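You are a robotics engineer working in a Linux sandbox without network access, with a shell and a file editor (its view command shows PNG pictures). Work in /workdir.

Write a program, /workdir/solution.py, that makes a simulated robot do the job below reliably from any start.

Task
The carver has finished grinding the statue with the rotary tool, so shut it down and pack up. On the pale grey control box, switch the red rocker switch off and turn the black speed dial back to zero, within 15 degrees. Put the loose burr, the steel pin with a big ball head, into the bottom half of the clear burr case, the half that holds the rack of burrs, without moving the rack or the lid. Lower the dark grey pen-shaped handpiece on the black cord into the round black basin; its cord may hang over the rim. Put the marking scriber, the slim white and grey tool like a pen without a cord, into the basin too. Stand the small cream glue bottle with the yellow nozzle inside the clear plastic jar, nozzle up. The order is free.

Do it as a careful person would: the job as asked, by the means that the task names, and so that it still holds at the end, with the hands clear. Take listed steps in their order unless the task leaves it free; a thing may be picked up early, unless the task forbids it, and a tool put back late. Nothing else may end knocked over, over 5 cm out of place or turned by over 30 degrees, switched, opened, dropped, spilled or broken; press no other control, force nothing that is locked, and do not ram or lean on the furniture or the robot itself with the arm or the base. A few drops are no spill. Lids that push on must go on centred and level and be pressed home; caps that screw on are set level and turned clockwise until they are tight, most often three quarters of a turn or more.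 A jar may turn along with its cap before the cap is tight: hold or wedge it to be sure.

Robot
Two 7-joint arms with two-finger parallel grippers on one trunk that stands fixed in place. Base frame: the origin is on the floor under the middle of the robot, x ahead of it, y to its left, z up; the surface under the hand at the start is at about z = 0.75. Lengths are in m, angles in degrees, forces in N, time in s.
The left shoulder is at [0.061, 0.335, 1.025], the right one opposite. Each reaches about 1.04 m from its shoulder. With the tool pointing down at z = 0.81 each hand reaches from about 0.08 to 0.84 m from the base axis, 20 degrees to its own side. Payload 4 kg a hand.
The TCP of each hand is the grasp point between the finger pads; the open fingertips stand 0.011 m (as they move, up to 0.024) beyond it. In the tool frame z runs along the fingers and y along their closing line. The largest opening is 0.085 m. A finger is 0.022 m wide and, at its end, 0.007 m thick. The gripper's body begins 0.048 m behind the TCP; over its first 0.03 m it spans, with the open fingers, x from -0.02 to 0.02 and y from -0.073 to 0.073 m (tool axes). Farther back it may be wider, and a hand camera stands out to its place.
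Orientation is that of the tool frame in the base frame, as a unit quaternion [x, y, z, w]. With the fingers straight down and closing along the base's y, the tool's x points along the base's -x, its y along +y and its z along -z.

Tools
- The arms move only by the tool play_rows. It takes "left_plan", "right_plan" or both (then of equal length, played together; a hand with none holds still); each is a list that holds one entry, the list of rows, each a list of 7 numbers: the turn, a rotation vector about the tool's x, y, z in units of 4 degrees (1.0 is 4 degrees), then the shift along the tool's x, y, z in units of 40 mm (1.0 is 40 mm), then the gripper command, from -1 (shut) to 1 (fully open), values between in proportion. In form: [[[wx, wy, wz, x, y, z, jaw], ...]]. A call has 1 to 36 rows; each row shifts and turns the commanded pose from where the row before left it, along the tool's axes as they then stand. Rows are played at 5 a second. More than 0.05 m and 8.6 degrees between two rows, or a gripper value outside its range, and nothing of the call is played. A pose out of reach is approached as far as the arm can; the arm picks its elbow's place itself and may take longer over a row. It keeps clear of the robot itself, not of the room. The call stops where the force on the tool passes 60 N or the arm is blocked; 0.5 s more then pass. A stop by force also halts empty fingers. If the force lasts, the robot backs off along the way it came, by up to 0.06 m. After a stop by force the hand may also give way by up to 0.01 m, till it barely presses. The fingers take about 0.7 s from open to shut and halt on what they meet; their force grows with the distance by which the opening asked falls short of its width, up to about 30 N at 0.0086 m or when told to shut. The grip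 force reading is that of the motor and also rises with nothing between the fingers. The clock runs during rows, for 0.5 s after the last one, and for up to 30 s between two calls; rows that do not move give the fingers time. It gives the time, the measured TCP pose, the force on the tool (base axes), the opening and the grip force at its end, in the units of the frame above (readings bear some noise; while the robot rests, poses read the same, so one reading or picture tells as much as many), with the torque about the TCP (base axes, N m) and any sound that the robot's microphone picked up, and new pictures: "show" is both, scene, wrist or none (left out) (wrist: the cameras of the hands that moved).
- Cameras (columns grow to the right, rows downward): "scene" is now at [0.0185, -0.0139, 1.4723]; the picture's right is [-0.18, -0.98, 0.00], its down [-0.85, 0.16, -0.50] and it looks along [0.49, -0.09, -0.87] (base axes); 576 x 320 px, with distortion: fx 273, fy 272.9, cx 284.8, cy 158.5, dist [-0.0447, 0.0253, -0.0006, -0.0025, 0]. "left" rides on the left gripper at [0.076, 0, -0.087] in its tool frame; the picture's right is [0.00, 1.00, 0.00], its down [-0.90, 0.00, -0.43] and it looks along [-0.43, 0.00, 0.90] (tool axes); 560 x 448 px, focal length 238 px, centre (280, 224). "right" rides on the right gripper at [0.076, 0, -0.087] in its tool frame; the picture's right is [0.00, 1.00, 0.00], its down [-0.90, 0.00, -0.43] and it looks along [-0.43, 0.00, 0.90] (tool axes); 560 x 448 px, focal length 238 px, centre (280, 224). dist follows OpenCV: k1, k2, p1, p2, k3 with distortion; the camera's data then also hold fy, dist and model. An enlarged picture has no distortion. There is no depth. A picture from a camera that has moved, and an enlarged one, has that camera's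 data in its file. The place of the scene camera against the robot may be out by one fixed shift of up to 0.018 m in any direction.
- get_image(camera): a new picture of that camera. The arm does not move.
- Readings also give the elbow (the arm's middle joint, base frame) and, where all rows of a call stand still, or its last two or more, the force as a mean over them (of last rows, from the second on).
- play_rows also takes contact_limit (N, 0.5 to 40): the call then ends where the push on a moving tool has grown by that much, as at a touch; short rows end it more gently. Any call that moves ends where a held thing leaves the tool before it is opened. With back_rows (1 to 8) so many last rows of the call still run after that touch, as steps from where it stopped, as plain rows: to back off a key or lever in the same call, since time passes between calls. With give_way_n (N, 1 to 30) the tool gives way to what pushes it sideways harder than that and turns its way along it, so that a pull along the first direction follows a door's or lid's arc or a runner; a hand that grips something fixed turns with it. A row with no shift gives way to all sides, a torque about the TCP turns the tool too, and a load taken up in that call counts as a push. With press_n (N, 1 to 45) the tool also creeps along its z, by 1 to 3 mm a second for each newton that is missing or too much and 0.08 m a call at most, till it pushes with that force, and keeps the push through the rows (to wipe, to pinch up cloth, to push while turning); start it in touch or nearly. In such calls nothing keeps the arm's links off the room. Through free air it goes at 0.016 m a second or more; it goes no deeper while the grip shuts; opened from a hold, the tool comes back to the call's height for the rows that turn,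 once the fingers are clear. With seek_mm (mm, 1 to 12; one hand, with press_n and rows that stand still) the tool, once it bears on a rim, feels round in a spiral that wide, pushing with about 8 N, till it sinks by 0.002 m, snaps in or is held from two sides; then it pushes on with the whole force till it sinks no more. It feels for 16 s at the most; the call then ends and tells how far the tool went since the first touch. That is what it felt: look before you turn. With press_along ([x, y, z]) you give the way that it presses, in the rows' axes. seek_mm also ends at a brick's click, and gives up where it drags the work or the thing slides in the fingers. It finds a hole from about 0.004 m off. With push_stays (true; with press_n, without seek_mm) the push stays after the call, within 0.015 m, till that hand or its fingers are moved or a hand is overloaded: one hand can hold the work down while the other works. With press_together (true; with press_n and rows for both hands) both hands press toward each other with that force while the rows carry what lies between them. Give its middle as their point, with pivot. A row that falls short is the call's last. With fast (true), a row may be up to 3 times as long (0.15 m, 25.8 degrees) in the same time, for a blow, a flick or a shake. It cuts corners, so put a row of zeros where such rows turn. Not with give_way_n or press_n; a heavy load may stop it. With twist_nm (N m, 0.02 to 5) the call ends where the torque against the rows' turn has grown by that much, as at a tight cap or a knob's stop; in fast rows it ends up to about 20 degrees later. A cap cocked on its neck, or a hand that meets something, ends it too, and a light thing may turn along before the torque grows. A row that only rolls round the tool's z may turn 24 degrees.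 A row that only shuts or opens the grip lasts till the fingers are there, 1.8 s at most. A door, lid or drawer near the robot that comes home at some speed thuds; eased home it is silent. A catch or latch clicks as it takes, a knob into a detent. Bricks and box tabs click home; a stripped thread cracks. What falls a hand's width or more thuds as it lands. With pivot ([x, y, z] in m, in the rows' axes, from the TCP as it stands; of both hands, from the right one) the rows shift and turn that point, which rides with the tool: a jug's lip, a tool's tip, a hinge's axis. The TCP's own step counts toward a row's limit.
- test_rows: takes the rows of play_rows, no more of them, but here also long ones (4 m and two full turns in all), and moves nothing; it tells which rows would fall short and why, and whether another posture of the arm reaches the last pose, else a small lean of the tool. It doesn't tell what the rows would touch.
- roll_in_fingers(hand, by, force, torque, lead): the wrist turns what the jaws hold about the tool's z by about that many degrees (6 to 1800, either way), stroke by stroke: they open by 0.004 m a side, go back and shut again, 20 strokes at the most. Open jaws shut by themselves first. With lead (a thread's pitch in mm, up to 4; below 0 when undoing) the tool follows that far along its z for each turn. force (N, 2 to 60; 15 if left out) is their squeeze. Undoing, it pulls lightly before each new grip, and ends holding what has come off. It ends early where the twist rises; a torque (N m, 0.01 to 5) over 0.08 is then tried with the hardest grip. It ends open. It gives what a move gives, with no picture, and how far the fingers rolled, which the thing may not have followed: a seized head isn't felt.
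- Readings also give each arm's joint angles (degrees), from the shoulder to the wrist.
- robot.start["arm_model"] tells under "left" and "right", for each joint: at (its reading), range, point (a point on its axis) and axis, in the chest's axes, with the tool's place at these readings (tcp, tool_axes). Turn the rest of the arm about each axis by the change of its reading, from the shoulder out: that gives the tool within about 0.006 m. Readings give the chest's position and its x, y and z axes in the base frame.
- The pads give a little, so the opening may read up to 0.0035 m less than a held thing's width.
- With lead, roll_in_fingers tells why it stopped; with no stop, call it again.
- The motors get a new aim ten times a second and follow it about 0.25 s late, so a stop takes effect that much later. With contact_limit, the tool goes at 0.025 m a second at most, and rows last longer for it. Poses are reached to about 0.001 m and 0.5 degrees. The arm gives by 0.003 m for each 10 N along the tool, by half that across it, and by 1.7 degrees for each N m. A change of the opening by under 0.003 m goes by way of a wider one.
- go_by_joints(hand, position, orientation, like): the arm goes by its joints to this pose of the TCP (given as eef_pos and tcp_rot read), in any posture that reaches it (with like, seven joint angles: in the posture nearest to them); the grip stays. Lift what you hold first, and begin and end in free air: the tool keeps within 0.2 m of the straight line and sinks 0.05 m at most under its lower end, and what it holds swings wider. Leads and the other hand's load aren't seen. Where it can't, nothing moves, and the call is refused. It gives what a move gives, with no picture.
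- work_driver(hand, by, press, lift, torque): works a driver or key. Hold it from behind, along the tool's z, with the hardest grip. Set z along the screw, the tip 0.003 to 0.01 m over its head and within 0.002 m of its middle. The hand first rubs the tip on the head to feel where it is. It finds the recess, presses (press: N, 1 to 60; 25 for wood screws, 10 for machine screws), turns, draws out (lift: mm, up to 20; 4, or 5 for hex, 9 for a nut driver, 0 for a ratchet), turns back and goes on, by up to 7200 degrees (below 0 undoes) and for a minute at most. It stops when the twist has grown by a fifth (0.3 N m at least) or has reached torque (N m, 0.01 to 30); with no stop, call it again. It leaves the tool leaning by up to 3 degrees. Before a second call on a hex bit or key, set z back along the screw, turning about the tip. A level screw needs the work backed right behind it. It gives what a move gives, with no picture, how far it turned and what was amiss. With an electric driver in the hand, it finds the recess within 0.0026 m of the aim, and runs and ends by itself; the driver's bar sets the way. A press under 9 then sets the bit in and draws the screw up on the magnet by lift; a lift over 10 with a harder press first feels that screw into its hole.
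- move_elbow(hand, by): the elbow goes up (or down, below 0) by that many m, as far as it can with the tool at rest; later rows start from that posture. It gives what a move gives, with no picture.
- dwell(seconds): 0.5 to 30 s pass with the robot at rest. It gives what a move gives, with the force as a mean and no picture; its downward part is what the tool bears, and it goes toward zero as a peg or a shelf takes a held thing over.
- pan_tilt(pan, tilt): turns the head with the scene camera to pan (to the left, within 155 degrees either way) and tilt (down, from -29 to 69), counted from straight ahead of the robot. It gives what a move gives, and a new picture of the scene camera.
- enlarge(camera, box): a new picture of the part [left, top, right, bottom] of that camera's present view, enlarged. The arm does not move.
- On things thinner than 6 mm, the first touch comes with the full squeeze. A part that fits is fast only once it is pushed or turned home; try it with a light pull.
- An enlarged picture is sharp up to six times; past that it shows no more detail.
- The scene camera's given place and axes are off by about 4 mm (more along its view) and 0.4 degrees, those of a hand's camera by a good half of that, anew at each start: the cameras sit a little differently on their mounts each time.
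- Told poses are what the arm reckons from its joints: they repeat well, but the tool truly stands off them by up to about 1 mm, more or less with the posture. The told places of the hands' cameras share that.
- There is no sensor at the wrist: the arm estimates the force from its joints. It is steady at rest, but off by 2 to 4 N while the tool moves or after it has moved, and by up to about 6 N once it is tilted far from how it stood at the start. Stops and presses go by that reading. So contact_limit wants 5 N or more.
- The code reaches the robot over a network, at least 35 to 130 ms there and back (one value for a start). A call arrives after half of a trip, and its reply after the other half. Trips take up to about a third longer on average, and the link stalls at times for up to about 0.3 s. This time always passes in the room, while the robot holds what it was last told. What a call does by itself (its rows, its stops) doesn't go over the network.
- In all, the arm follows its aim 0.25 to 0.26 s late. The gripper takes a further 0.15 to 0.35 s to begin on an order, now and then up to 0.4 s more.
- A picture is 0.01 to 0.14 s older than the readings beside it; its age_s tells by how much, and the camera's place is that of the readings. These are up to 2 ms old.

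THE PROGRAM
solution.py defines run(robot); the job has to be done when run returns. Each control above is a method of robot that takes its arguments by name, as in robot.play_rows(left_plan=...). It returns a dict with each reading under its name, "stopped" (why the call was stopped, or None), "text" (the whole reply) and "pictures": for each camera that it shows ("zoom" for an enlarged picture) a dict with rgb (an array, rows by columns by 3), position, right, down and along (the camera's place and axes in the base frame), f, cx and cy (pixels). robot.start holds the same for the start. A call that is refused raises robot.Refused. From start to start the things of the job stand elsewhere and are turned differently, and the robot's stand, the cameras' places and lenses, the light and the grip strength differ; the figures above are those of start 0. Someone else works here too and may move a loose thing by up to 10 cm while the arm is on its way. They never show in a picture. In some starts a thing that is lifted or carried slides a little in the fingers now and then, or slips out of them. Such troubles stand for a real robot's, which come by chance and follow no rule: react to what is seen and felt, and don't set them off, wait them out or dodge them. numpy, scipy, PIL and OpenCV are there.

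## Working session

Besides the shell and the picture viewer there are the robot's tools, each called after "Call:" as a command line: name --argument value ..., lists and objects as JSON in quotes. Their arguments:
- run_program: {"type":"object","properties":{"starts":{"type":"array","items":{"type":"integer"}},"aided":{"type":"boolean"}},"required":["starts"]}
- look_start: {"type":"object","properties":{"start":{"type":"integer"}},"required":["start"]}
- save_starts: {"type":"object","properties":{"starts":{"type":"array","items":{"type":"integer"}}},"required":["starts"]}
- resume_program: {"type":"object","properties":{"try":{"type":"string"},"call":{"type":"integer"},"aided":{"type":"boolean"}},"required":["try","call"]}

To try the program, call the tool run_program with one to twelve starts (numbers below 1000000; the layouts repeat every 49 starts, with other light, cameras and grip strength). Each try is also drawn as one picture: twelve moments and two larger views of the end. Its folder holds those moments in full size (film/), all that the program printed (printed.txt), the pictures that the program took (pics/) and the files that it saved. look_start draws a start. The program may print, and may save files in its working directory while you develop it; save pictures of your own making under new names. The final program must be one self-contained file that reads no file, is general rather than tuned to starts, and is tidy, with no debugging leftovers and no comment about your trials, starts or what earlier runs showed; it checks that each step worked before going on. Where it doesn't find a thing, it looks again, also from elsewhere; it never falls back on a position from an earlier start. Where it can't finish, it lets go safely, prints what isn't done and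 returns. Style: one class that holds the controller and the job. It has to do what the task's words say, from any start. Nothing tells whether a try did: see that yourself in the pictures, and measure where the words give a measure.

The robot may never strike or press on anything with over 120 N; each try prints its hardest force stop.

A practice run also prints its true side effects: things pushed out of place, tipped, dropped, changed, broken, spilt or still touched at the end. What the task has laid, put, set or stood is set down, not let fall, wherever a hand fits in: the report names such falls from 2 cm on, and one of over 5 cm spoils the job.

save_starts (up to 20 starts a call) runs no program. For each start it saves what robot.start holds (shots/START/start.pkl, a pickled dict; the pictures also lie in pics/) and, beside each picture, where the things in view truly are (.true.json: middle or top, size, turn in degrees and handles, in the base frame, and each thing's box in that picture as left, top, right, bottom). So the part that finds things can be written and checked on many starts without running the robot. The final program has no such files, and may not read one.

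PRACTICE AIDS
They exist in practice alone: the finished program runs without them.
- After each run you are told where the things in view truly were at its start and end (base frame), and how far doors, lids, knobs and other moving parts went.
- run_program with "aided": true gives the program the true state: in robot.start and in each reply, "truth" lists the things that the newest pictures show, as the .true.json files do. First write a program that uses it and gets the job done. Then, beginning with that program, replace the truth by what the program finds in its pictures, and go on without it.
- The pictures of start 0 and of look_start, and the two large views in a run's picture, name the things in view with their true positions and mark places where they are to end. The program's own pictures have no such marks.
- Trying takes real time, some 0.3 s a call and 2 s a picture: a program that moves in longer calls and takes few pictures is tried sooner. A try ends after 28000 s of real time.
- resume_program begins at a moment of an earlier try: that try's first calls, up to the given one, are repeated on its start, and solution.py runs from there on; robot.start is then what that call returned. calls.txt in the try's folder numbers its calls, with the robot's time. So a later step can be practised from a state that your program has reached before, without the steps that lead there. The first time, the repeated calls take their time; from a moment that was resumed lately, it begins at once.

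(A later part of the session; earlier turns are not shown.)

Call:
run_program --starts '[134,135,136,137,138,139,140,141,142,143,144,145]'

```text
start 134: the program ran to its end; ended at 277 s after 158 calls; force stops 0; side effects: none; picture: runs/019_start134/film.png
truly, at the start (base frame, m): power switch middle [0.739, -0.216, 0.842], turned to 14.0 degrees (shut -14.0, open 14.0); speed dial middle [0.799, -0.25, 0.853], turned to 150.0 degrees (shut 0.0, open 270.0); round burr middle [0.386, -0.29, 0.753], turned -90.0 degrees; burr case top [0.277, -0.169, 0.754], turned 14.0 degrees; rotary handpiece middle [0.676, 0.331, 0.763], turned 126.0 degrees; black rubber basin top [0.34, 0.09, 0.754], turned -90.0 degrees; marking scriber middle [0.506, 0.313, 0.759], turned 98.0 degrees; glue bottle middle [0.385, 0.457, 0.799], turned -144.0 degrees; plastic jar top [0.4, 0.37, 0.753], turned -90.0 degrees; plastic jar middle [0.4, 0.37, 0.797], turned -90.0 degrees; whetstone soaking trough middle [0.56, -0.575, 0.777], turned 0.0 degrees; large whetstone middle [0.58, -0.48, 0.764], turned -10.0 degrees; black rubber basin middle [0.34, 0.09, 0.786], turned -90.0 degrees; collet ring middle [0.676, 0.331, 0.763], turned to -0.0 degrees (shut 0.0, open 60.0)
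truly, at the end (base frame, m): power switch middle [0.737, -0.216, 0.842], turned to -14.0 degrees (shut -14.0, open 14.0); speed dial middle [0.799, -0.25, 0.853], turned to 0.0 degrees (shut 0.0, open 270.0); round burr middle [0.274, -0.155, 0.757], turned -78.0 degrees; burr case top [0.277, -0.169, 0.754], turned 14.0 degrees; rotary handpiece middle [0.352, 0.096, 0.786], turned -157.0 degrees; black rubber basin top [0.34, 0.09, 0.754], turned -90.0 degrees; marking scriber middle [0.318, 0.069, 0.763], turned 132.0 degrees; glue bottle middle [0.4, 0.374, 0.803], turned 153.0 degrees; plastic jar middle [0.4, 0.37, 0.797], turned -90.0 degrees; whetstone soaking trough middle [0.56, -0.575, 0.777], turned 0.0 degrees; large whetstone middle [0.58, -0.48, 0.764], turned -10.0 degrees; rough prop block middle [0.689, 0.536, 0.772], turned -149.0 degrees
truly, parts that move: power switch turns from -14 (shut) to 14 (open) degrees: 14 at the start, -14 to 14 on the way, -14 at the end; speed dial turns from 0 (shut) to 270 (open) degrees: 150 at the start, 0 to 150.4 on the way, 0 at the end; collet ring turns from 0 (shut) to 60 (open) degrees: -0 at the start, -0 to -0 on the way, 0 at the end; burr rack turns from 0 (shut) to 75 (open) degrees: 72.1 at the start, 72.1 to 72.1 on the way, 72.1 at the end; burr case lid turns from 0 (shut) to 180 (open) degrees: 180 at the start, 180 to 180 on the way, 180 at the end; direction switch slides from 0 (shut) to 16 (open) mm: 0 at the start, 0 to 0 on the way, 0 at the end
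All done.

start 135: the program ran to its end; ended at 254 s after 154 calls; force stops 0; side effects: none; picture: runs/019_start135/film.png
truly, at the start (base frame, m): power switch middle [0.739, -0.316, 0.842], turned to 14.0 degrees (shut -14.0, open 14.0); speed dial middle [0.799, -0.35, 0.853], turned to 150.0 degrees (shut 0.0, open 270.0); round burr middle [0.386, -0.39, 0.753], turned -90.0 degrees; burr case top [0.346, -0.302, 0.754], turned 99.0 degrees; rotary handpiece middle [0.676, 0.231, 0.763], turned 126.0 degrees; black rubber basin top [0.34, -0.01, 0.754], turned -90.0 degrees; marking scriber middle [0.506, 0.213, 0.759], turned 98.0 degrees; glue bottle middle [0.275, 0.322, 0.799], turned -131.0 degrees; plastic jar top [0.4, 0.27, 0.753], turned -90.0 degrees; plastic jar middle [0.4, 0.27, 0.797], turned -90.0 degrees; black rubber basin middle [0.34, -0.01, 0.786], turned -90.0 degrees; collet ring middle [0.676, 0.231, 0.763], turned to -0.0 degrees (shut 0.0, open 60.0); handpiece cord middle [0.609, -0.129, 0.753]; whetstone soaking trough middle [0.56, -0.675, 0.777], turned 0.0 degrees
truly, at the end (base frame, m): power switch middle [0.737, -0.317, 0.842], turned to -14.0 degrees (shut -14.0, open 14.0); speed dial middle [0.798, -0.351, 0.853], turned to 1.7 degrees (shut 0.0, open 270.0); round burr middle [0.335, -0.313, 0.757], turned 76.0 degrees; burr case top [0.346, -0.302, 0.754], turned 99.0 degrees; rotary handpiece middle [0.334, -0.013, 0.785], turned -152.0 degrees; black rubber basin top [0.34, -0.01, 0.754], turned -90.0 degrees; marking scriber middle [0.359, 0.011, 0.763], turned 143.0 degrees; glue bottle middle [0.397, 0.271, 0.803], turned -131.0 degrees; plastic jar top [0.4, 0.27, 0.753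], turned -90.0 degrees; drum burr middle [0.362, -0.35, 0.781], turned 99.0 degrees; ball burr middle [0.362, -0.344, 0.778], turned 99.0 degrees; plastic jar middle [0.4, 0.27, 0.797], turned -90.0 degrees; cone burr middle [0.359, -0.332, 0.781], turned 99.0 degrees; flame burr middle [0.36, -0.326, 0.777], turned 99.0 degrees; drum burr middle [0.359, -0.321, 0.777], turned 99.0 degrees; large whetstone middle [0.58, -0.58, 0.764], turned -10.0 degrees
truly, parts that move: power switch turns from -14 (shut) to 14 (open) degrees: 14 at the start, -14 to 14 on the way, -14 at the end; speed dial turns from 0 (shut) to 270 (open) degrees: 150 at the start, 1.7 to 150.3 on the way, 1.7 at the end; collet ring turns from 0 (shut) to 60 (open) degrees: -0 at the start, -0 to -0 on the way, 0 at the end; burr rack turns from 0 (shut) to 75 (open) degrees: 72.1 at the start, 72.1 to 72.1 on the way, 72.1 at the end; burr case lid turns from 0 (shut) to 180 (open) degrees: 180 at the start, 180 to 180 on the way, 180 at the end; direction switch slides from 0 (shut) to 16 (open) mm: 0 at the start, 0 to 0 on the way, 0 at the end
All done.

start 136: the program ran to its end; ended at 278 s after 167 calls; force stops 0; side effects: none; picture: runs/019_start136/film.png
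truly, at the start (base frame, m): power switch middle [0.739, -0.266, 0.842], turned to 14.0 degrees (shut -14.0, open 14.0); speed dial middle [0.799, -0.3, 0.853], turned to 150.0 degrees (shut 0.0, open 270.0); round burr middle [0.386, -0.34, 0.753], turned -90.0 degrees; burr case top [0.29, -0.234, 0.754], turned 110.0 degrees; rotary handpiece middle [0.676, 0.281, 0.763], turned 126.0 degrees; black rubber basin top [0.34, 0.04, 0.754], turned -90.0 degrees; marking scriber middle [0.506, 0.263, 0.759], turned 98.0 degrees; glue bottle middle [0.295, 0.219, 0.799], turned 179.0 degrees; plastic jar top [0.4, 0.32, 0.753], turned -90.0 degrees; plastic jar middle [0.4, 0.32, 0.797], turned -90.0 degrees; black rubber basin middle [0.34, 0.04, 0.786], turned -90.0 degrees; whetstone soaking trough middle [0.56, -0.625, 0.777], turned 0.0 degrees; drum burr middle [0.315, -0.278, 0.781], turned 110.0 degrees; large whetstone middle [0.58, -0.53, 0.764], turned -10.0 degrees; collet ring middle [0.676, 0.281, 0.763], turned to -0.0 degrees (shut 0.0, open 60.0)
truly, at the end (base frame, m): power switch middle [0.737, -0.266, 0.842], turned to -14.0 degrees (shut -14.0, open 14.0); speed dial middle [0.8, -0.298, 0.853], turned to 0.3 degrees (shut 0.0, open 270.0); round burr middle [0.271, -0.256, 0.757], turned 19.0 degrees; burr case top [0.29, -0.234, 0.754], turned 110.0 degrees; rotary handpiece middle [0.352, 0.047, 0.786], turned -157.0 degrees; black rubber basin top [0.34, 0.04, 0.754], turned -90.0 degrees; marking scriber middle [0.319, 0.02, 0.763], turned 132.0 degrees; glue bottle middle [0.4, 0.32, 0.803], turned -151.0 degrees; plastic jar middle [0.4, 0.32, 0.797], turned -90.0 degrees; whetstone soaking trough middle [0.56, -0.625, 0.777],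 turned 0.0 degrees; large whetstone middle [0.58, -0.53, 0.764], turned -10.0 degrees; drum burr middle [0.315, -0.278, 0.781], turned 110.0 degrees; cone burr middle [0.309, -0.261, 0.781], turned 110.0 degrees; rough prop block middle [0.689, 0.486, 0.772], turned -149.0 degrees; drum burr middle [0.295, -0.223, 0.781], turned 110.0 degrees; rough prop block middle [0.659, 0.649, 0.772], turned -143.0 degrees
truly, parts that move: power switch turns from -14 (shut) to 14 (open) degrees: 14 at the start, -14 to 14 on the way, -14 at the end; speed dial turns from 0 (shut) to 270 (open) degrees: 150 at the start, 0.3 to 150.1 on the way, 0.3 at the end; collet ring turns from 0 (shut) to 60 (open) degrees: -0 at the start, -0 to -0 on the way, 0 at the end; burr rack turns from 0 (shut) to 75 (open) degrees: 72.1 at the start, 72.1 to 72.1 on the way, 72.1 at the end; direction switch slides from 0 (shut) to 16 (open) mm: 0 at the start, 0 to 0 on the way, 0 at the end; burr case lid turns from 0 (shut) to 180 (open) degrees: 180 at the start, 180 to 180 on the way, 180 at the end
Mishap: the right arm can't get there.
All done.

start 137: the program ran to its end; ended at 284 s after 172 calls; force stops 0; side effects: none; picture: runs/019_start137/film.png
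truly, at the start (base frame, m): power switch middle [0.739, -0.266, 0.842], turned to 14.0 degrees (shut -14.0, open 14.0); speed dial middle [0.799, -0.3, 0.853], turned to 150.0 degrees (shut 0.0, open 270.0); round burr middle [0.386, -0.34, 0.753], turned -90.0 degrees; burr case top [0.318, -0.252, 0.754], turned 105.0 degrees; rotary handpiece middle [0.676, 0.281, 0.763], turned 126.0 degrees; black rubber basin top [0.34, 0.04, 0.754], turned -90.0 degrees; marking scriber middle [0.506, 0.263, 0.759], turned 98.0 degrees; glue bottle middle [0.304, 0.351, 0.799], turned 95.0 degrees; plastic jar top [0.4, 0.32, 0.753], turned -90.0 degrees; plastic jar middle [0.4, 0.32, 0.797], turned -90.0 degrees; black rubber basin middle [0.34, 0.04, 0.786], turned -90.0 degrees; collet ring middle [0.676, 0.281, 0.763], turned to -0.0 degrees (shut 0.0, open 60.0); whetstone soaking trough middle [0.56, -0.625, 0.777], turned 0.0 degrees
truly, at the end (base frame, m): power switch middle [0.737, -0.266, 0.842], turned to -14.0 degrees (shut -14.0, open 14.0); speed dial middle [0.799, -0.3, 0.853], turned to 0.2 degrees (shut 0.0, open 270.0); round burr middle [0.295, -0.263, 0.757], turned 13.0 degrees; burr case top [0.318, -0.252, 0.754], turned 105.0 degrees; rotary handpiece middle [0.35, 0.051, 0.785], turned -158.0 degrees; black rubber basin top [0.34, 0.04, 0.754], turned -90.0 degrees; marking scriber middle [0.318, 0.02, 0.763], turned 132.0 degrees; glue bottle middle [0.402, 0.32, 0.803], turned 98.0 degrees; plastic jar middle [0.4, 0.32, 0.797], turned -90.0 degrees; whetstone soaking trough middle [0.56, -0.625, 0.777], turned 0.0 degrees; large whetstone middle [0.58, -0.53, 0.764], turned -10.0 degrees; drum burr middle [0.339, -0.298, 0.781], turned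 105.0 degrees; cone burr middle [0.335, -0.281, 0.781], turned 105.0 degrees; drum burr middle [0.333, -0.269, 0.777], turned 105.0 degrees; needle burr middle [0.329, -0.258, 0.781], turned 105.0 degrees; drum burr middle [0.324, -0.242, 0.781], turned 105.0 degrees
truly, parts that move: power switch turns from -14 (shut) to 14 (open) degrees: 14 at the start, -14 to 14 on the way, -14 at the end; speed dial turns from 0 (shut) to 270 (open) degrees: 150 at the start, 0.2 to 150.2 on the way, 0.2 at the end; collet ring turns from 0 (shut) to 60 (open) degrees: -0 at the start, -0 to -0 on the way, 0 at the end; burr rack turns from 0 (shut) to 75 (open) degrees: 72.1 at the start, 72.1 to 72.1 on the way, 72.1 at the end; direction switch slides from 0 (shut) to 16 (open) mm: 0 at the start, 0 to 0 on the way, 0 at the end; burr case lid turns from 0 (shut) to 180 (open) degrees: 180 at the start, 180 to 180 on the way, 180 at the end
All done.

start 138: the program ran to its end; ended at 353 s after 191 calls; force stops 0; side effects: burr rack was changed; picture: runs/019_start138/film.png
truly, at the start (base frame, m): power switch middle [0.839, -0.266, 0.842], turned to 14.0 degrees (shut -14.0, open 14.0); speed dial middle [0.899, -0.3, 0.853], turned to 150.0 degrees (shut 0.0, open 270.0); round burr middle [0.486, -0.34, 0.753], turned -90.0 degrees; burr case top [0.332, -0.216, 0.754], turned 77.0 degrees; rotary handpiece middle [0.776, 0.281, 0.763], turned 126.0 degrees; black rubber basin top [0.44, 0.04, 0.754], turned -90.0 degrees; marking scriber middle [0.606, 0.263, 0.759], turned 98.0 degrees; glue bottle middle [0.32, 0.34, 0.799], turned -82.0 degrees; plastic jar top [0.5, 0.32, 0.753], turned -90.0 degrees; plastic jar middle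 [0.5, 0.32, 0.797], turned -90.0 degrees; black rubber basin middle [0.44, 0.04, 0.786], turned -90.0 degrees; drum burr middle [0.33, -0.266, 0.781], turned 77.0 degrees; collet ring middle [0.776, 0.281, 0.763], turned to -0.0 degrees (shut 0.0, open 60.0)
truly, at the end (base frame, m): power switch middle [0.837, -0.266, 0.842], turned to -14.0 degrees (shut -14.0, open 14.0); speed dial middle [0.899, -0.298, 0.853], turned to 0.9 degrees (shut 0.0, open 270.0); round burr middle [0.347, -0.214, 0.76], turned 155.0 degrees; burr case top [0.356, -0.219, 0.754], turned 70.0 degrees; rotary handpiece middle [0.448, 0.051, 0.785], turned -155.0 degrees; black rubber basin top [0.44, 0.04, 0.754], turned -90.0 degrees; marking scriber middle [0.418, 0.02, 0.763], turned 131.0 degrees; glue bottle middle [0.502, 0.32, 0.803], turned -82.0 degrees; plastic jar middle [0.5, 0.32, 0.797], turned -90.0 degrees; whetstone soaking trough middle [0.66, -0.625, 0.777], turned 0.0 degrees; drum burr middle [0.331, -0.262, 0.757], turned 70.0 degrees; ball burr middle [0.335, -0.257, 0.756], turned 69.0 degrees; needle burr middle [0.337, -0.252, 0.756], turned 68.0 degrees; cone burr middle [0.337, -0.247, 0.757], turned 73.0 degrees; large whetstone middle [0.68, -0.53, 0.764], turned -10.0 degrees; flame burr middle [0.342, -0.241, 0.756], turned 67.0 degrees
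truly, parts that move: power switch turns from -14 (shut) to 14 (open) degrees: 14 at the start, -14 to 14 on the way, -14 at the end; speed dial turns from 0 (shut) to 270 (open) degrees: 150 at the start, 0.9 to 150 on the way, 0.9 at the end; collet ring turns from 0 (shut) to 60 (open) degrees: -0 at the start, -0 to -0 on the way, 0 at the end; burr case lid turns from 0 (shut) to 180 (open) degrees: 180 at the start, 180 to 180 on the way, 180 at the end; direction switch slides from 0 (shut) to 16 (open) mm: 0 at the start, 0 to 0 on the way, -0 at the end
All done.

start 139: the program ran to its end; ended at 271 s after 154 calls; force stops 0; side effects: none; picture: runs/019_start139/film.png
truly, at the start (base frame, m): power switch middle [0.789, -0.316, 0.842], turned to 14.0 degrees (shut -14.0, open 14.0); speed dial middle [0.849, -0.35, 0.853], turned to 150.0 degrees (shut 0.0, open 270.0); round burr middle [0.436, -0.39, 0.753], turned -90.0 degrees; burr case top [0.41, -0.207, 0.754], turned 129.0 degrees; rotary handpiece middle [0.726, 0.231, 0.763], turned 126.0 degrees; black rubber basin top [0.39, -0.01, 0.754], turned -90.0 degrees; marking scriber middle [0.556, 0.213, 0.759], turned 98.0 degrees; glue bottle middle [0.336, 0.318, 0.799], turned -44.0 degrees; plastic jar top [0.45, 0.27, 0.753], turned -90.0 degrees; plastic jar middle [0.45, 0.27, 0.797], turned -90.0 degrees; black rubber basin middle [0.39, -0.01, 0.786], turned -90.0 degrees; whetstone soaking trough middle [0.61, -0.675, 0.777], turned 0.0 degrees; large whetstone middle [0.63, -0.58, 0.764], turned -10.0 degrees
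truly, at the end (base frame, m): power switch middle [0.788, -0.316, 0.842], turned to -14.0 degrees (shut -14.0, open 14.0); speed dial middle [0.849, -0.35, 0.853], turned to 1.4 degrees (shut 0.0, open 270.0); round burr middle [0.402, -0.225, 0.757], turned 37.0 degrees; burr case top [0.41, -0.207, 0.754], turned 129.0 degrees; rotary handpiece middle [0.387, -0.013, 0.785], turned -154.0 degrees; black rubber basin top [0.39, -0.01, 0.754], turned -90.0 degrees; marking scriber middle [0.409, 0.012, 0.763], turned 144.0 degrees; glue bottle middle [0.45, 0.269, 0.803], turned -45.0 degrees; plastic jar middle [0.45, 0.27, 0.797], turned -90.0 degrees; whetstone soaking trough middle [0.61, -0.675, 0.777], turned 0.0 degrees; large whetstone middle [0.63, -0.58, 0.764], turned -10.0 degrees; drum burr middle [0.449, -0.239, 0.781], turned 131.0 degrees; cone burr middle [0.438, -0.225, 0.781], turned 128.0 degrees
truly, parts that move: power switch turns from -14 (shut) to 14 (open) degrees: 14 at the start, -14 to 14 on the way, -14 at the end; speed dial turns from 0 (shut) to 270 (open) degrees: 150 at the start, 1.4 to 150 on the way, 1.4 at the end; collet ring turns from 0 (shut) to 60 (open) degrees: -0 at the start, -0 to -0 on the way, 0 at the end; direction switch slides from 0 (shut) to 16 (open) mm: 0 at the start, 0 to 0 on the way, 0 at the end; burr case lid turns from 0 (shut) to 180 (open) degrees: 172.8 at the start, 172.8 to 173.9 on the way, 173.9 at the end; burr rack turns from 0 (shut) to 75 (open) degrees: 75 at the start, 75 to 75 on the way, 75 at the end
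All done.

start 140: the program ran to its end; ended at 294 s after 176 calls; force stops 0; side effects: none; picture: runs/019_start140/film.png
truly, at the start (base frame, m): power switch middle [0.739, -0.266, 0.842], turned to 14.0 degrees (shut -14.0, open 14.0); speed dial middle [0.799, -0.3, 0.853], turned to 150.0 degrees (shut 0.0, open 270.0); round burr middle [0.386, -0.34, 0.753], turned -90.0 degrees; burr case top [0.295, -0.194, 0.754], turned -99.0 degrees; rotary handpiece middle [0.676, 0.281, 0.763], turned 126.0 degrees; black rubber basin top [0.34, 0.04, 0.754], turned -90.0 degrees; marking scriber middle [0.506, 0.263, 0.759], turned 98.0 degrees; glue bottle middle [0.293, 0.322, 0.799], turned -148.0 degrees; black rubber basin middle [0.34, 0.04, 0.786], turned -90.0 degrees; plastic jar middle [0.4, 0.32, 0.797], turned -90.0 degrees; collet ring middle [0.676, 0.281, 0.763], turned to -0.0 degrees (shut 0.0, open 60.0); whetstone soaking trough middle [0.56, -0.625, 0.777], turned 0.0 degrees; handpiece cord middle [0.609, -0.079, 0.753]; large whetstone middle [0.58, -0.53, 0.764], turned -10.0 degrees; drum burr middle [0.294, -0.144, 0.781], turned -99.0 degrees; ball burr middle [0.292, -0.15, 0.778], turned -99.0 degrees
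truly, at the end (base frame, m): power switch middle [0.737, -0.266, 0.842], turned to -14.0 degrees (shut -14.0, open 14.0); speed dial middle [0.799, -0.3, 0.853], turned to -0.0 degrees (shut 0.0, open 270.0); round burr middle [0.311, -0.198, 0.757], turned -9.0 degrees; burr case top [0.295, -0.194, 0.754], turned -99.0 degrees; rotary handpiece middle [0.352, 0.046, 0.786], turned -158.0 degrees; black rubber basin top [0.34, 0.04, 0.754], turned -90.0 degrees; marking scriber middle [0.318, 0.018, 0.762], turned 131.0 degrees; glue bottle middle [0.4, 0.32, 0.803], turned -149.0 degrees; plastic jar top [0.4, 0.32, 0.753], turned -90.0 degrees; plastic jar middle [0.4, 0.32, 0.797], turned -90.0 degrees; whetstone soaking trough middle [0.56, -0.625, 0.777], turned 0.0 degrees; large whetstone middle [0.58, -0.53, 0.764], turned -10.0 degrees; rough prop block middle [0.689, 0.486, 0.772], turned -149.0 degrees; rough prop block middle [0.659, 0.649, 0.772], turned -143.0 degrees
truly, parts that move: power switch turns from -14 (shut) to 14 (open) degrees: 14 at the start, -14 to 14 on the way, -14 at the end; speed dial turns from 0 (shut) to 270 (open) degrees: 150 at the start, -0 to 150 on the way, -0 at the end; collet ring turns from 0 (shut) to 60 (open) degrees: -0 at the start, -0 to -0 on the way, 0 at the end; burr rack turns from 0 (shut) to 75 (open) degrees: 72.1 at the start, 72.1 to 72.1 on the way, 72.1 at the end; burr case lid turns from 0 (shut) to 180 (open) degrees: 180 at the start, 180 to 180 on the way, 180 at the end; direction switch slides from 0 (shut) to 16 (open) mm: 0 at the start, 0 to 0 on the way, 0 at the end
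All done.

start 141: the program ran to its end; ended at 259 s after 152 calls; force stops 0; side effects: none; picture: runs/019_start141/film.png
truly, at the start (base frame, m): power switch middle [0.739, -0.266, 0.842], turned to 14.0 degrees (shut -14.0, open 14.0); speed dial middle [0.799, -0.3, 0.853], turned to 150.0 degrees (shut 0.0, open 270.0); round burr middle [0.386, -0.34, 0.753], turned -90.0 degrees; burr case top [0.299, -0.229, 0.754], turned -76.0 degrees; rotary handpiece middle [0.676, 0.281, 0.763], turned 126.0 degrees; black rubber basin top [0.34, 0.04, 0.754], turned -90.0 degrees; marking scriber middle [0.506, 0.263, 0.759], turned 98.0 degrees; glue bottle middle [0.386, 0.214, 0.799], turned 142.0 degrees; plastic jar top [0.4, 0.32, 0.753], turned -90.0 degrees; handpiece rest middle [0.56, -0.3, 0.765], turned -90.0 degrees; handpiece cord middle [0.609, -0.079, 0.753]; direction switch middle [0.736, -0.318, 0.845], slid to 0.0 (shut 0.0, open 0.016); drum burr middle [0.293, -0.239, 0.781], turned -76.0 degrees; flame burr middle [0.298, -0.262, 0.781], turned -76.0 degrees; drum burr middle [0.279, -0.183, 0.781], turned -76.0 degrees; pale stick offcut middle [0.686, -0.058, 0.756], turned -68.0 degrees
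truly, at the end (base frame, m): power switch middle [0.737, -0.266, 0.842], turned to -14.0 degrees (shut -14.0, open 14.0); speed dial middle [0.799, -0.3, 0.853], turned to 0.6 degrees (shut 0.0, open 270.0); round burr middle [0.317, -0.226, 0.757], turned 12.0 degrees; burr case top [0.299, -0.229, 0.754], turned -76.0 degrees; rotary handpiece middle [0.351, 0.051, 0.785], turned -157.0 degrees; black rubber basin top [0.34, 0.039, 0.754], turned -90.0 degrees; marking scriber middle [0.319, 0.016, 0.762], turned 132.0 degrees; glue bottle middle [0.402, 0.321, 0.803], turned 157.0 degrees; plastic jar middle [0.4, 0.32, 0.797], turned -90.0 degrees; whetstone soaking trough middle [0.56, -0.625, 0.777], turned 0.0 degrees; large whetstone middle [0.58, -0.53, 0.764], turned -10.0 degrees; drum burr middle [0.293, -0.239, 0.781], turned -76.0 degrees; rough prop block middle [0.689, 0.486, 0.772], turned -149.0 degrees; rough prop block middle [0.659, 0.649, 0.772], turned -143.0 degrees
truly, parts that move: power switch turns from -14 (shut) to 14 (open) degrees: 14 at the start, -14 to 14 on the way, -14 at the end; speed dial turns from 0 (shut) to 270 (open) degrees: 150 at the start, 0.6 to 150 on the way, 0.6 at the end; direction switch slides from 0 (shut) to 16 (open) mm: 0 at the start, 0 to 0 on the way, 0 at the end; collet ring turns from 0 (shut) to 60 (open) degrees: -0 at the start, -0 to -0 on the way, 0 at the end; burr rack turns from 0 (shut) to 75 (open) degrees: 72.1 at the start, 72.1 to 72.1 on the way, 72.1 at the end; burr case lid turns from 0 (shut) to 180 (open) degrees: 180 at the start, 180 to 180 on the way, 180 at the end
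All done.

start 142: the program ran to its end; ended at 282 s after 171 calls; force stops 0; side effects: none; picture: runs/019_start142/film.png
truly, at the start (base frame, m): power switch middle [0.739, -0.266, 0.842], turned to 14.0 degrees (shut -14.0, open 14.0); speed dial middle [0.799, -0.3, 0.853], turned to 150.0 degrees (shut 0.0, open 270.0); round burr middle [0.386, -0.34, 0.753], turned -90.0 degrees; burr case top [0.384, -0.164, 0.754], turned -46.0 degrees; rotary handpiece middle [0.676, 0.281, 0.763], turned 126.0 degrees; black rubber basin top [0.34, 0.04, 0.754], turned -90.0 degrees; marking scriber middle [0.506, 0.263, 0.759], turned 98.0 degrees; glue bottle middle [0.291, 0.325, 0.799], turned 3.0 degrees; plastic jar top [0.4, 0.32, 0.753], turned -90.0 degrees; plastic jar middle [0.4, 0.32, 0.797], turned -90.0 degrees; black rubber basin middle [0.34, 0.04, 0.786], turned -90.0 degrees; whetstone soaking trough middle [0.56, -0.625, 0.777], turned 0.0 degrees; large whetstone middle [0.58, -0.53, 0.764], turned -10.0 degrees; collet ring middle [0.676, 0.281, 0.763], turned to -0.0 degrees (shut 0.0, open 60.0)
truly, at the end (base frame, m): power switch middle [0.737, -0.266, 0.842], turned to -14.0 degrees (shut -14.0, open 14.0); speed dial middle [0.799, -0.3, 0.853], turned to 0.0 degrees (shut 0.0, open 270.0); round burr middle [0.398, -0.152, 0.757], turned 42.0 degrees; burr case top [0.384, -0.164, 0.754], turned -46.0 degrees; rotary handpiece middle [0.333, 0.037, 0.785], turned -159.0 degrees; black rubber basin top [0.34, 0.04, 0.754], turned -90.0 degrees; marking scriber middle [0.363, 0.06, 0.763], turned 131.0 degrees; glue bottle middle [0.397, 0.32, 0.803], turned 3.0 degrees; plastic jar middle [0.4, 0.32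, 0.797], turned -90.0 degrees; whetstone soaking trough middle [0.56, -0.625, 0.777], turned 0.0 degrees; large whetstone middle [0.58, -0.53, 0.764], turned -10.0 degrees; rough prop block middle [0.689, 0.486, 0.772], turned -149.0 degrees; rough prop block middle [0.659, 0.649, 0.772], turned -143.0 degrees
truly, parts that move: power switch turns from -14 (shut) to 14 (open) degrees: 14 at the start, -14 to 14 on the way, -14 at the end; speed dial turns from 0 (shut) to 270 (open) degrees: 150 at the start, -0 to 150 on the way, 0 at the end; collet ring turns from 0 (shut) to 60 (open) degrees: -0 at the start, -0 to -0 on the way, 0 at the end; direction switch slides from 0 (shut) to 16 (open) mm: 0 at the start, 0 to 0 on the way, -0 at the end; burr case lid turns from 0 (shut) to 180 (open) degrees: 180 at the start, 180 to 180 on the way, 180 at the end; burr rack turns from 0 (shut) to 75 (open) degrees: 72.1 at the start, 72.1 to 72.1 on the way, 72.1 at the end
All done.

start 143: the program ran to its end; ended at 268 s after 155 calls; force stops 0; side effects: none; picture: runs/019_start143/film.png
truly, at the start (base frame, m): power switch middle [0.739, -0.266, 0.842], turned to 14.0 degrees (shut -14.0, open 14.0); speed dial middle [0.799, -0.3, 0.853], turned to 150.0 degrees (shut 0.0, open 270.0); round burr middle [0.386, -0.34, 0.753], turned -90.0 degrees; burr case top [0.241, -0.194, 0.754], turned 108.0 degrees; rotary handpiece middle [0.676, 0.281, 0.763], turned 126.0 degrees; black rubber basin top [0.34, 0.04, 0.754], turned -90.0 degrees; marking scriber middle [0.506, 0.263, 0.759], turned 98.0 degrees; glue bottle middle [0.308, 0.335, 0.799], turned -135.0 degrees; plastic jar top [0.4, 0.32, 0.753], turned -90.0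 degrees; plastic jar middle [0.4, 0.32, 0.797], turned -90.0 degrees; collet ring middle [0.676, 0.281, 0.763], turned to -0.0 degrees (shut 0.0, open 60.0); black rubber basin middle [0.34, 0.04, 0.786], turned -90.0 degrees; cone burr middle [0.259, -0.222, 0.781], turned 108.0 degrees; drum burr middle [0.246, -0.183, 0.781], turned 108.0 degrees; drum burr middle [0.264, -0.239, 0.781], turned 108.0 degrees; burr case lid middle [0.315, -0.171, 0.753], turned to 180.0 degrees (shut 0.0, open 180.0)
truly, at the end (base frame, m): power switch middle [0.737, -0.266, 0.842], turned to -14.0 degrees (shut -14.0, open 14.0); speed dial middle [0.799, -0.3, 0.853], turned to 0.9 degrees (shut 0.0, open 270.0); round burr middle [0.221, -0.2, 0.757], turned 17.0 degrees; burr case top [0.241, -0.194, 0.754], turned 108.0 degrees; rotary handpiece middle [0.35, 0.049, 0.785], turned -158.0 degrees; black rubber basin top [0.34, 0.04, 0.754], turned -90.0 degrees; marking scriber middle [0.317, 0.021, 0.763], turned 132.0 degrees; glue bottle middle [0.401, 0.32, 0.803], turned -135.0 degrees; plastic jar top [0.4, 0.32, 0.753], turned -90.0 degrees; plastic jar middle [0.4, 0.32, 0.797], turned -90.0 degrees; whetstone soaking trough middle [0.56, -0.625, 0.777], turned 0.0 degrees; large whetstone middle [0.58, -0.53, 0.764], turned -10.0 degrees; drum burr middle [0.264, -0.239, 0.781], turned 108.0 degrees; rough prop block middle [0.689, 0.486, 0.772], turned -149.0 degrees; rough prop block middle [0.659, 0.649, 0.772], turned -143.0 degrees
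truly, parts that move: power switch turns from -14 (shut) to 14 (open) degrees: 14 at the start, -14 to 14 on the way, -14 at the end; speed dial turns from 0 (shut) to 270 (open) degrees: 150 at the start, 0.8 to 150.3 on the way, 0.9 at the end; collet ring turns from 0 (shut) to 60 (open) degrees: -0 at the start, -0 to -0 on the way, 0 at the end; burr case lid turns from 0 (shut) to 180 (open) degrees: 180 at the start, 180 to 180 on the way, 180 at the end; direction switch slides from 0 (shut) to 16 (open) mm: 0 at the start, 0 to 0 on the way, -0 at the end; burr rack turns from 0 (shut) to 75 (open) degrees: 72.1 at the start, 72.1 to 72.1 on the way, 72.1 at the end
All done.

start 144: the program ran to its end; ended at 271 s after 154 calls; force stops 0; side effects: none; picture: runs/019_start144/film.png
truly, at the start (base frame, m): power switch middle [0.839, -0.266, 0.842], turned to 14.0 degrees (shut -14.0, open 14.0); speed dial middle [0.899, -0.3, 0.853], turned to 150.0 degrees (shut 0.0, open 270.0); round burr middle [0.486, -0.34, 0.753], turned -90.0 degrees; burr case top [0.325, -0.161, 0.754], turned 113.0 degrees; rotary handpiece middle [0.776, 0.281, 0.763], turned 126.0 degrees; black rubber basin top [0.44, 0.04, 0.754], turned -90.0 degrees; marking scriber middle [0.606, 0.263, 0.759], turned 98.0 degrees; glue bottle middle [0.299, 0.323, 0.799], turned -122.0 degrees; plastic jar middle [0.5, 0.32, 0.797], turned -90.0 degrees; black rubber basin middle [0.44, 0.04, 0.786], turned -90.0 degrees
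truly, at the end (base frame, m): power switch middle [0.837, -0.266, 0.842], turned to -14.0 degrees (shut -14.0, open 14.0); speed dial middle [0.899, -0.3, 0.853], turned to 2.1 degrees (shut 0.0, open 270.0); round burr middle [0.303, -0.179, 0.757], turned 22.0 degrees; burr case top [0.325, -0.161, 0.754], turned 113.0 degrees; rotary handpiece middle [0.45, 0.051, 0.785], turned -156.0 degrees; black rubber basin top [0.44, 0.04, 0.754], turned -90.0 degrees; marking scriber middle [0.418, 0.019, 0.763], turned 132.0 degrees; glue bottle middle [0.502, 0.32, 0.803], turned -121.0 degrees; plastic jar top [0.5, 0.32, 0.753], turned -90.0 degrees; plastic jar middle [0.5, 0.32, 0.797], turned -90.0 degrees; whetstone soaking trough middle [0.66, -0.625, 0.777], turned 0.0 degrees; large whetstone middle [0.68, -0.53, 0.764], turned -10.0 degrees
truly, parts that move: power switch turns from -14 (shut) to 14 (open) degrees: 14 at the start, -14 to 14 on the way, -14 at the end; speed dial turns from 0 (shut) to 270 (open) degrees: 150 at the start, 2.1 to 150 on the way, 2.1 at the end; collet ring turns from 0 (shut) to 60 (open) degrees: -0 at the start, -0 to -0 on the way, 0 at the end; burr rack turns from 0 (shut) to 75 (open) degrees: 71.8 at the start, 71.8 to 71.8 on the way, 71.8 at the end; burr case lid turns from 0 (shut) to 180 (open) degrees: 180 at the start, 180 to 180 on the way, 180 at the end; direction switch slides from 0 (shut) to 16 (open) mm: 0 at the start, 0 to 0 on the way, 0 at the end
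All done.

start 145: the program ran to its end; ended at 274 s after 158 calls; force stops 0; side effects: none; picture: runs/019_start145/film.png
truly, at the start (base frame, m): power switch middle [0.739, -0.216, 0.842], turned to 14.0 degrees (shut -14.0, open 14.0); speed dial middle [0.799, -0.25, 0.853], turned to 150.0 degrees (shut 0.0, open 270.0); round burr middle [0.386, -0.29, 0.753], turned -90.0 degrees; burr case top [0.231, -0.163, 0.754], turned -107.0 degrees; rotary handpiece middle [0.676, 0.331, 0.763], turned 126.0 degrees; black rubber basin top [0.34, 0.09, 0.754], turned -90.0 degrees; marking scriber middle [0.506, 0.313, 0.759], turned 98.0 degrees; glue bottle middle [0.219, 0.311, 0.799], turned -173.0 degrees; plastic jar top [0.4, 0.37, 0.753], turned -90.0 degrees; plastic jar middle [0.4, 0.37, 0.797], turned -90.0 degrees; black rubber basin middle [0.34, 0.09, 0.786], turned -90.0 degrees; whetstone soaking trough middle [0.56, -0.575, 0.777], turned 0.0 degrees; large whetstone middle [0.58, -0.48, 0.764], turned -10.0 degrees
truly, at the end (base frame, m): power switch middle [0.737, -0.217, 0.842], turned to -14.0 degrees (shut -14.0, open 14.0); speed dial middle [0.799, -0.25, 0.853], turned to 1.1 degrees (shut 0.0, open 270.0); round burr middle [0.246, -0.167, 0.757], turned 161.0 degrees; burr case top [0.231, -0.163, 0.754], turned -107.0 degrees; rotary handpiece middle [0.337, 0.085, 0.786], turned -161.0 degrees; black rubber basin top [0.34, 0.09, 0.754], turned -90.0 degrees; marking scriber middle [0.364, 0.108, 0.763], turned 131.0 degrees; glue bottle middle [0.392, 0.371, 0.803], turned -157.0 degrees; plastic jar top [0.4, 0.37, 0.753], turned -90.0 degrees; plastic jar middle [0.4, 0.37, 0.797], turned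 -90.0 degrees; whetstone soaking trough middle [0.56, -0.575, 0.777], turned 0.0 degrees; large whetstone middle [0.58, -0.48, 0.764], turned -10.0 degrees; rough prop block middle [0.689, 0.536, 0.772], turned -149.0 degrees
truly, parts that move: power switch turns from -14 (shut) to 14 (open) degrees: 14 at the start, -14 to 14 on the way, -14 at the end; speed dial turns from 0 (shut) to 270 (open) degrees: 150 at the start, 1.1 to 150 on the way, 1.1 at the end; collet ring turns from 0 (shut) to 60 (open) degrees: -0 at the start, -0 to -0 on the way, 0 at the end; burr rack turns from 0 (shut) to 75 (open) degrees: 72.1 at the start, 72.1 to 72.1 on the way, 72.1 at the end; burr case lid turns from 0 (shut) to 180 (open) degrees: 180 at the start, 180 to 180 on the way, 180 at the end; direction switch slides from 0 (shut) to 16 (open) mm: 0 at the start, 0 to 0 on the way, 0 at the end
All done.
```

View /workdir/runs/019_start138/film.png

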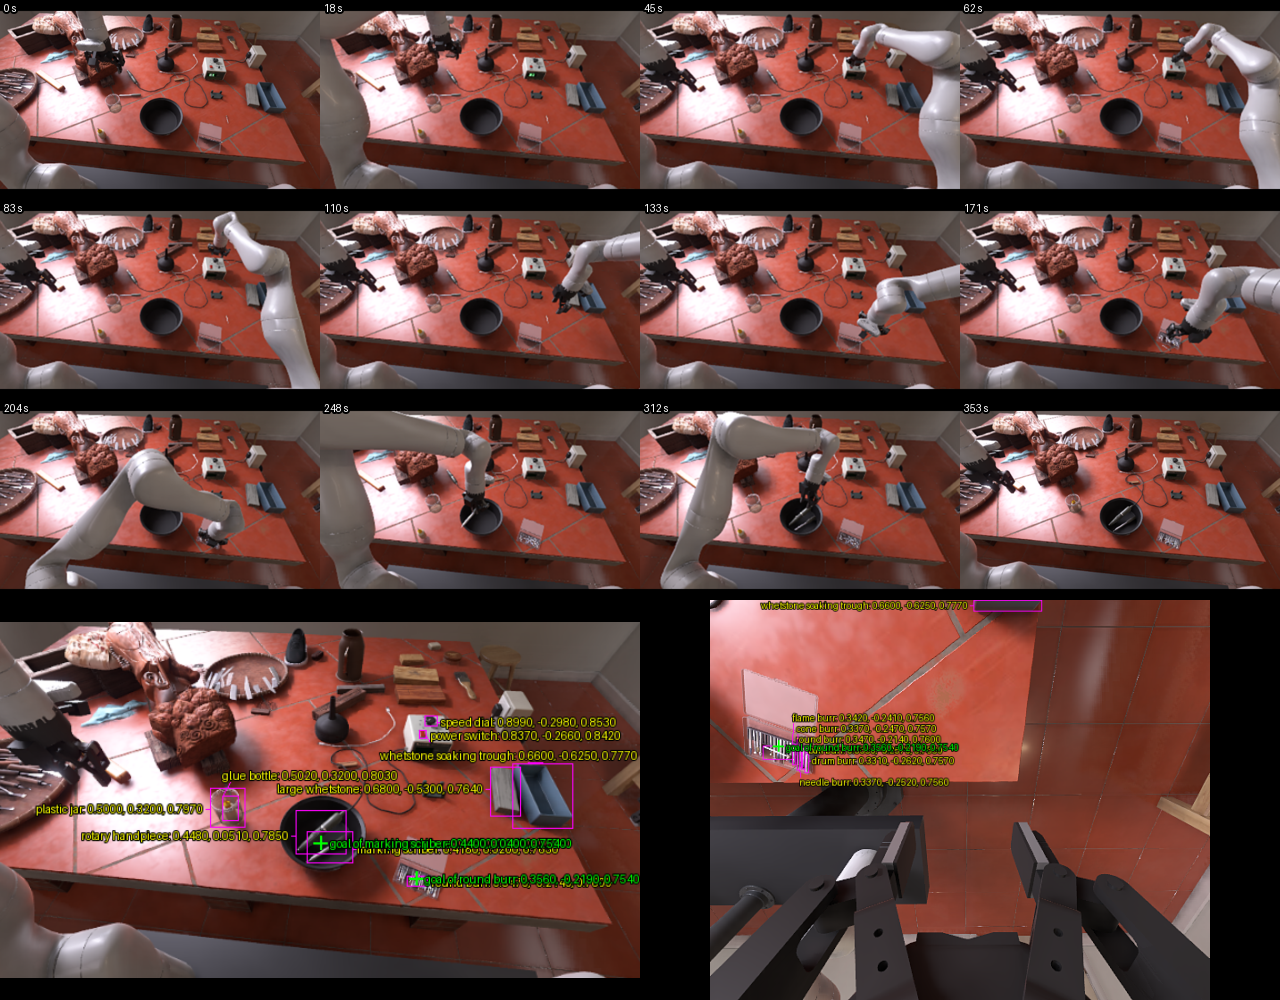

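```bash
cd /workdir && cat runs/019_start138/printed.txt; cat runs/019_start138/calls.txt | cut -c1-220; ls runs/019_start138/pics | head -200 | tr '\n' ' '
```

```text
All done.
1 6.4 s play_rows
2 12.7 s play_rows
3 12.8 s get_image
4 13.0 s enlarge
5 13.3 s enlarge
6 13.4 s enlarge
7 15.8 s play_rows
8 15.9 s get_image
9 17.2 s enlarge
10 18.0 s enlarge
11 21.2 s play_rows
12 23.9 s play_rows
13 24.0 s get_image
14 28.2 s enlarge
15 31.5 s enlarge
16 34.3 s play_rows
17 34.4 s get_image
18 35.9 s enlarge
19 39.3 s play_rows
20 39.4 s get_image
21 39.8 s enlarge
22 41.4 s play_rows
23 44.7 s play_rows
24 45.9 s play_rows
25 47.9 s play_rows
26 47.9 s get_image
27 48.4 s enlarge
28 48.5 s get_image
29 48.6 s enlarge
30 51.2 s play_rows
31 51.3 s get_image
32 52.0 s enlarge
33 52.1 s get_image
34 52.2 s enlarge
35 54.0 s play_rows
36 56.4 s play_rows
37 58.3 s play_rows
38 62.4 s play_rows
39 64.6 s play_rows
40 65.8 s play_rows
41 68.4 s play_rows
42 70.8 s play_rows
43 72.8 s play_rows
44 77.8 s play_rows
45 79.4 s play_rows
46 80.5 s play_rows
47 83.1 s play_rows
48 85.5 s play_rows
49 87.4 s play_rows
50 92.1 s play_rows
51 93.5 s play_rows
52 94.7 s play_rows
53 96.6 s play_rows
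54 96.7 s get_image
55 97.2 s enlarge
56 97.3 s get_image
57 97.5 s enlarge
58 102.2 s play_rows
59 102.3 s get_image
60 103.6 s enlarge
61 110.5 s play_rows
62 110.6 s get_image
63 111.2 s enlarge
64 112.2 s play_rows
65 114.8 s play_rows
66 114.9 s get_image
67 117.0 s play_rows
68 119.1 s play_rows
69 120.4 s play_rows
70 121.3 s play_rows
71 123.4 s play_rows
72 124.8 s play_rows
73 133.2 s play_rows
74 134.8 s play_rows
75 134.9 s get_image
76 137.1 s play_rows
77 140.4 s play_rows
78 141.4 s play_rows
79 143.4 s play_rows
80 145.2 s play_rows
81 145.3 s get_image
82 147.2 s play_rows
83 150.3 s play_rows
84 153.1 s play_rows
85 154.1 s play_rows
86 155.4 s play_rows
87 158.0 s play_rows
88 161.8 s play_rows
89 161.9 s get_image
90 163.5 s enlarge
91 168.5 s play_rows
92 168.6 s get_image
93 171.0 s enlarge
94 174.7 s play_rows
95 179.9 s play_rows
96 179.9 s get_image
97 181.4 s enlarge
98 182.4 s play_rows
99 185.0 s play_rows
100 185.1 s get_image
101 187.3 s play_rows
102 189.4 s play_rows
103 190.7 s play_rows
104 191.7 s play_rows
105 193.7 s play_rows
106 195.1 s play_rows
107 197.4 s play_rows
108 197.5 s get_image
109 199.4 s play_rows
110 204.5 s play_rows
111 205.8 s play_rows
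112 207.1 s play_rows
113 209.7 s play_rows
114 214.9 s play_rows
115 219.3 s play_rows
116 219.4 s get_image
117 220.8 s enlarge
118 225.4 s play_rows
119 228.9 s play_rows
120 229.0 s get_image
121 233.1 s play_rows
122 233.2 s get_image
123 233.7 s enlarge
124 234.7 s play_rows
125 237.3 s play_rows
126 237.3 s get_image
127 239.5 s play_rows
128 241.2 s play_rows
129 242.8 s play_rows
130 244.2 s play_rows
131 248.4 s play_rows
132 248.4 s get_image
133 250.5 s play_rows
134 254.7 s play_rows
135 257.2 s play_rows
136 258.3 s play_rows
137 259.7 s play_rows
138 262.3 s play_rows
139 265.2 s play_rows
140 265.3 s get_image
141 266.4 s play_rows
142 266.4 s get_image
143 272.4 s play_rows
144 272.4 s get_image
145 276.9 s play_rows
146 276.9 s get_image
147 277.3 s enlarge
148 281.5 s play_rows
149 284.1 s play_rows
150 284.2 s get_image
151 286.4 s play_rows
152 287.9 s play_rows
153 289.5 s play_rows
154 290.9 s play_rows
155 296.2 s play_rows
156 296.3 s get_image
157 298.3 s play_rows
158 302.6 s play_rows
159 304.3 s play_rows
160 306.2 s play_rows
161 307.3 s play_rows
162 309.5 s play_rows
163 312.1 s play_rows
164 314.8 s play_rows
165 314.9 s get_image
166 317.8 s play_rows
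167 317.9 s get_image
168 318.0 s enlarge
169 320.4 s play_rows
170 320.5 s get_image
171 320.7 s enlarge
172 321.6 s play_rows
173 324.2 s play_rows
174 324.3 s get_image
175 326.4 s play_rows
176 328.2 s play_rows
177 329.8 s play_rows
178 331.1 s play_rows
179 334.1 s play_rows
180 334.2 s get_image
181 334.3 s enlarge
182 335.9 s play_rows
183 340.6 s play_rows
184 342.9 s play_rows
185 344.1 s play_rows
186 345.5 s play_rows
187 348.1 s play_rows
188 350.3 s play_rows
189 350.4 s get_image
190 350.6 s enlarge
191 353.1 s play_rows
000_left.json 000_left.png 000_right.json 000_right.png 000_scene.json 000_scene.png 005_left.json 005_left.png 006_zoom.json 006_zoom.png 007_zoom.json 007_zoom.png 008_zoom.json 008_zoom.png 010_left.json 010_left.png 011_zoom.json 011_zoom.png 012_zoom.json 012_zoom.png 017_right.json 017_right.png 018_zoom.json 018_zoom.png 019_zoom.json 019_zoom.png 022_right.json 022_right.png 023_zoom.json 023_zoom.png 026_right.json 026_right.png 027_zoom.json 027_zoom.png 033_right.json 033_right.png 034_zoom.json 034_zoom.png 035_right.json 035_right.png 036_zoom.json 036_zoom.png 039_right.json 039_right.png 040_zoom.json 040_zoom.png 041_right.json 041_right.png 042_zoom.json 042_zoom.png 068_right.json 068_right.png 069_zoom.json 069_zoom.png 071_right.json 071_right.png 072_zoom.json 072_zoom.png 074_right.json 074_right.png 075_zoom.json 075_zoom.png 079_right.json 079_right.png 080_zoom.json 080_zoom.png 083_right.json 083_right.png 095_right.json 095_right.png 102_right.json 102_right.png 112_right.json 112_right.png 113_zoom.json 113_zoom.png 115_right.json 115_right.png 116_zoom.json 116_zoom.png 120_left.json 120_left.png 121_zoom.json 121_zoom.png 125_left.json 125_left.png 134_left.json 134_left.png 144_right.json 144_right.png 145_zoom.json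 145_zoom.png 148_left.json 148_left.png 151_left.json 151_left.png 152_zoom.json 152_zoom.png 155_left.json 155_left.png 162_left.json 162_left.png 171_left.json 171_left.png 173_left.json 173_left.png 175_left.json 175_left.png 178_left.json 178_left.png 179_zoom.json 179_zoom.png 182_left.json 182_left.png 189_left.json 189_left.png 199_left.json 199_left.png 201_left.json 201_left.png 202_zoom.json 202_zoom.png 204_left.json 204_left.png 205_zoom.json 205_zoom.png 208_left.json 208_left.png 215_left.json 215_left.png 216_zoom.json 216_zoom.png 225_left.json 225_left.png 226_zoom.json 226_zoom.png 
```

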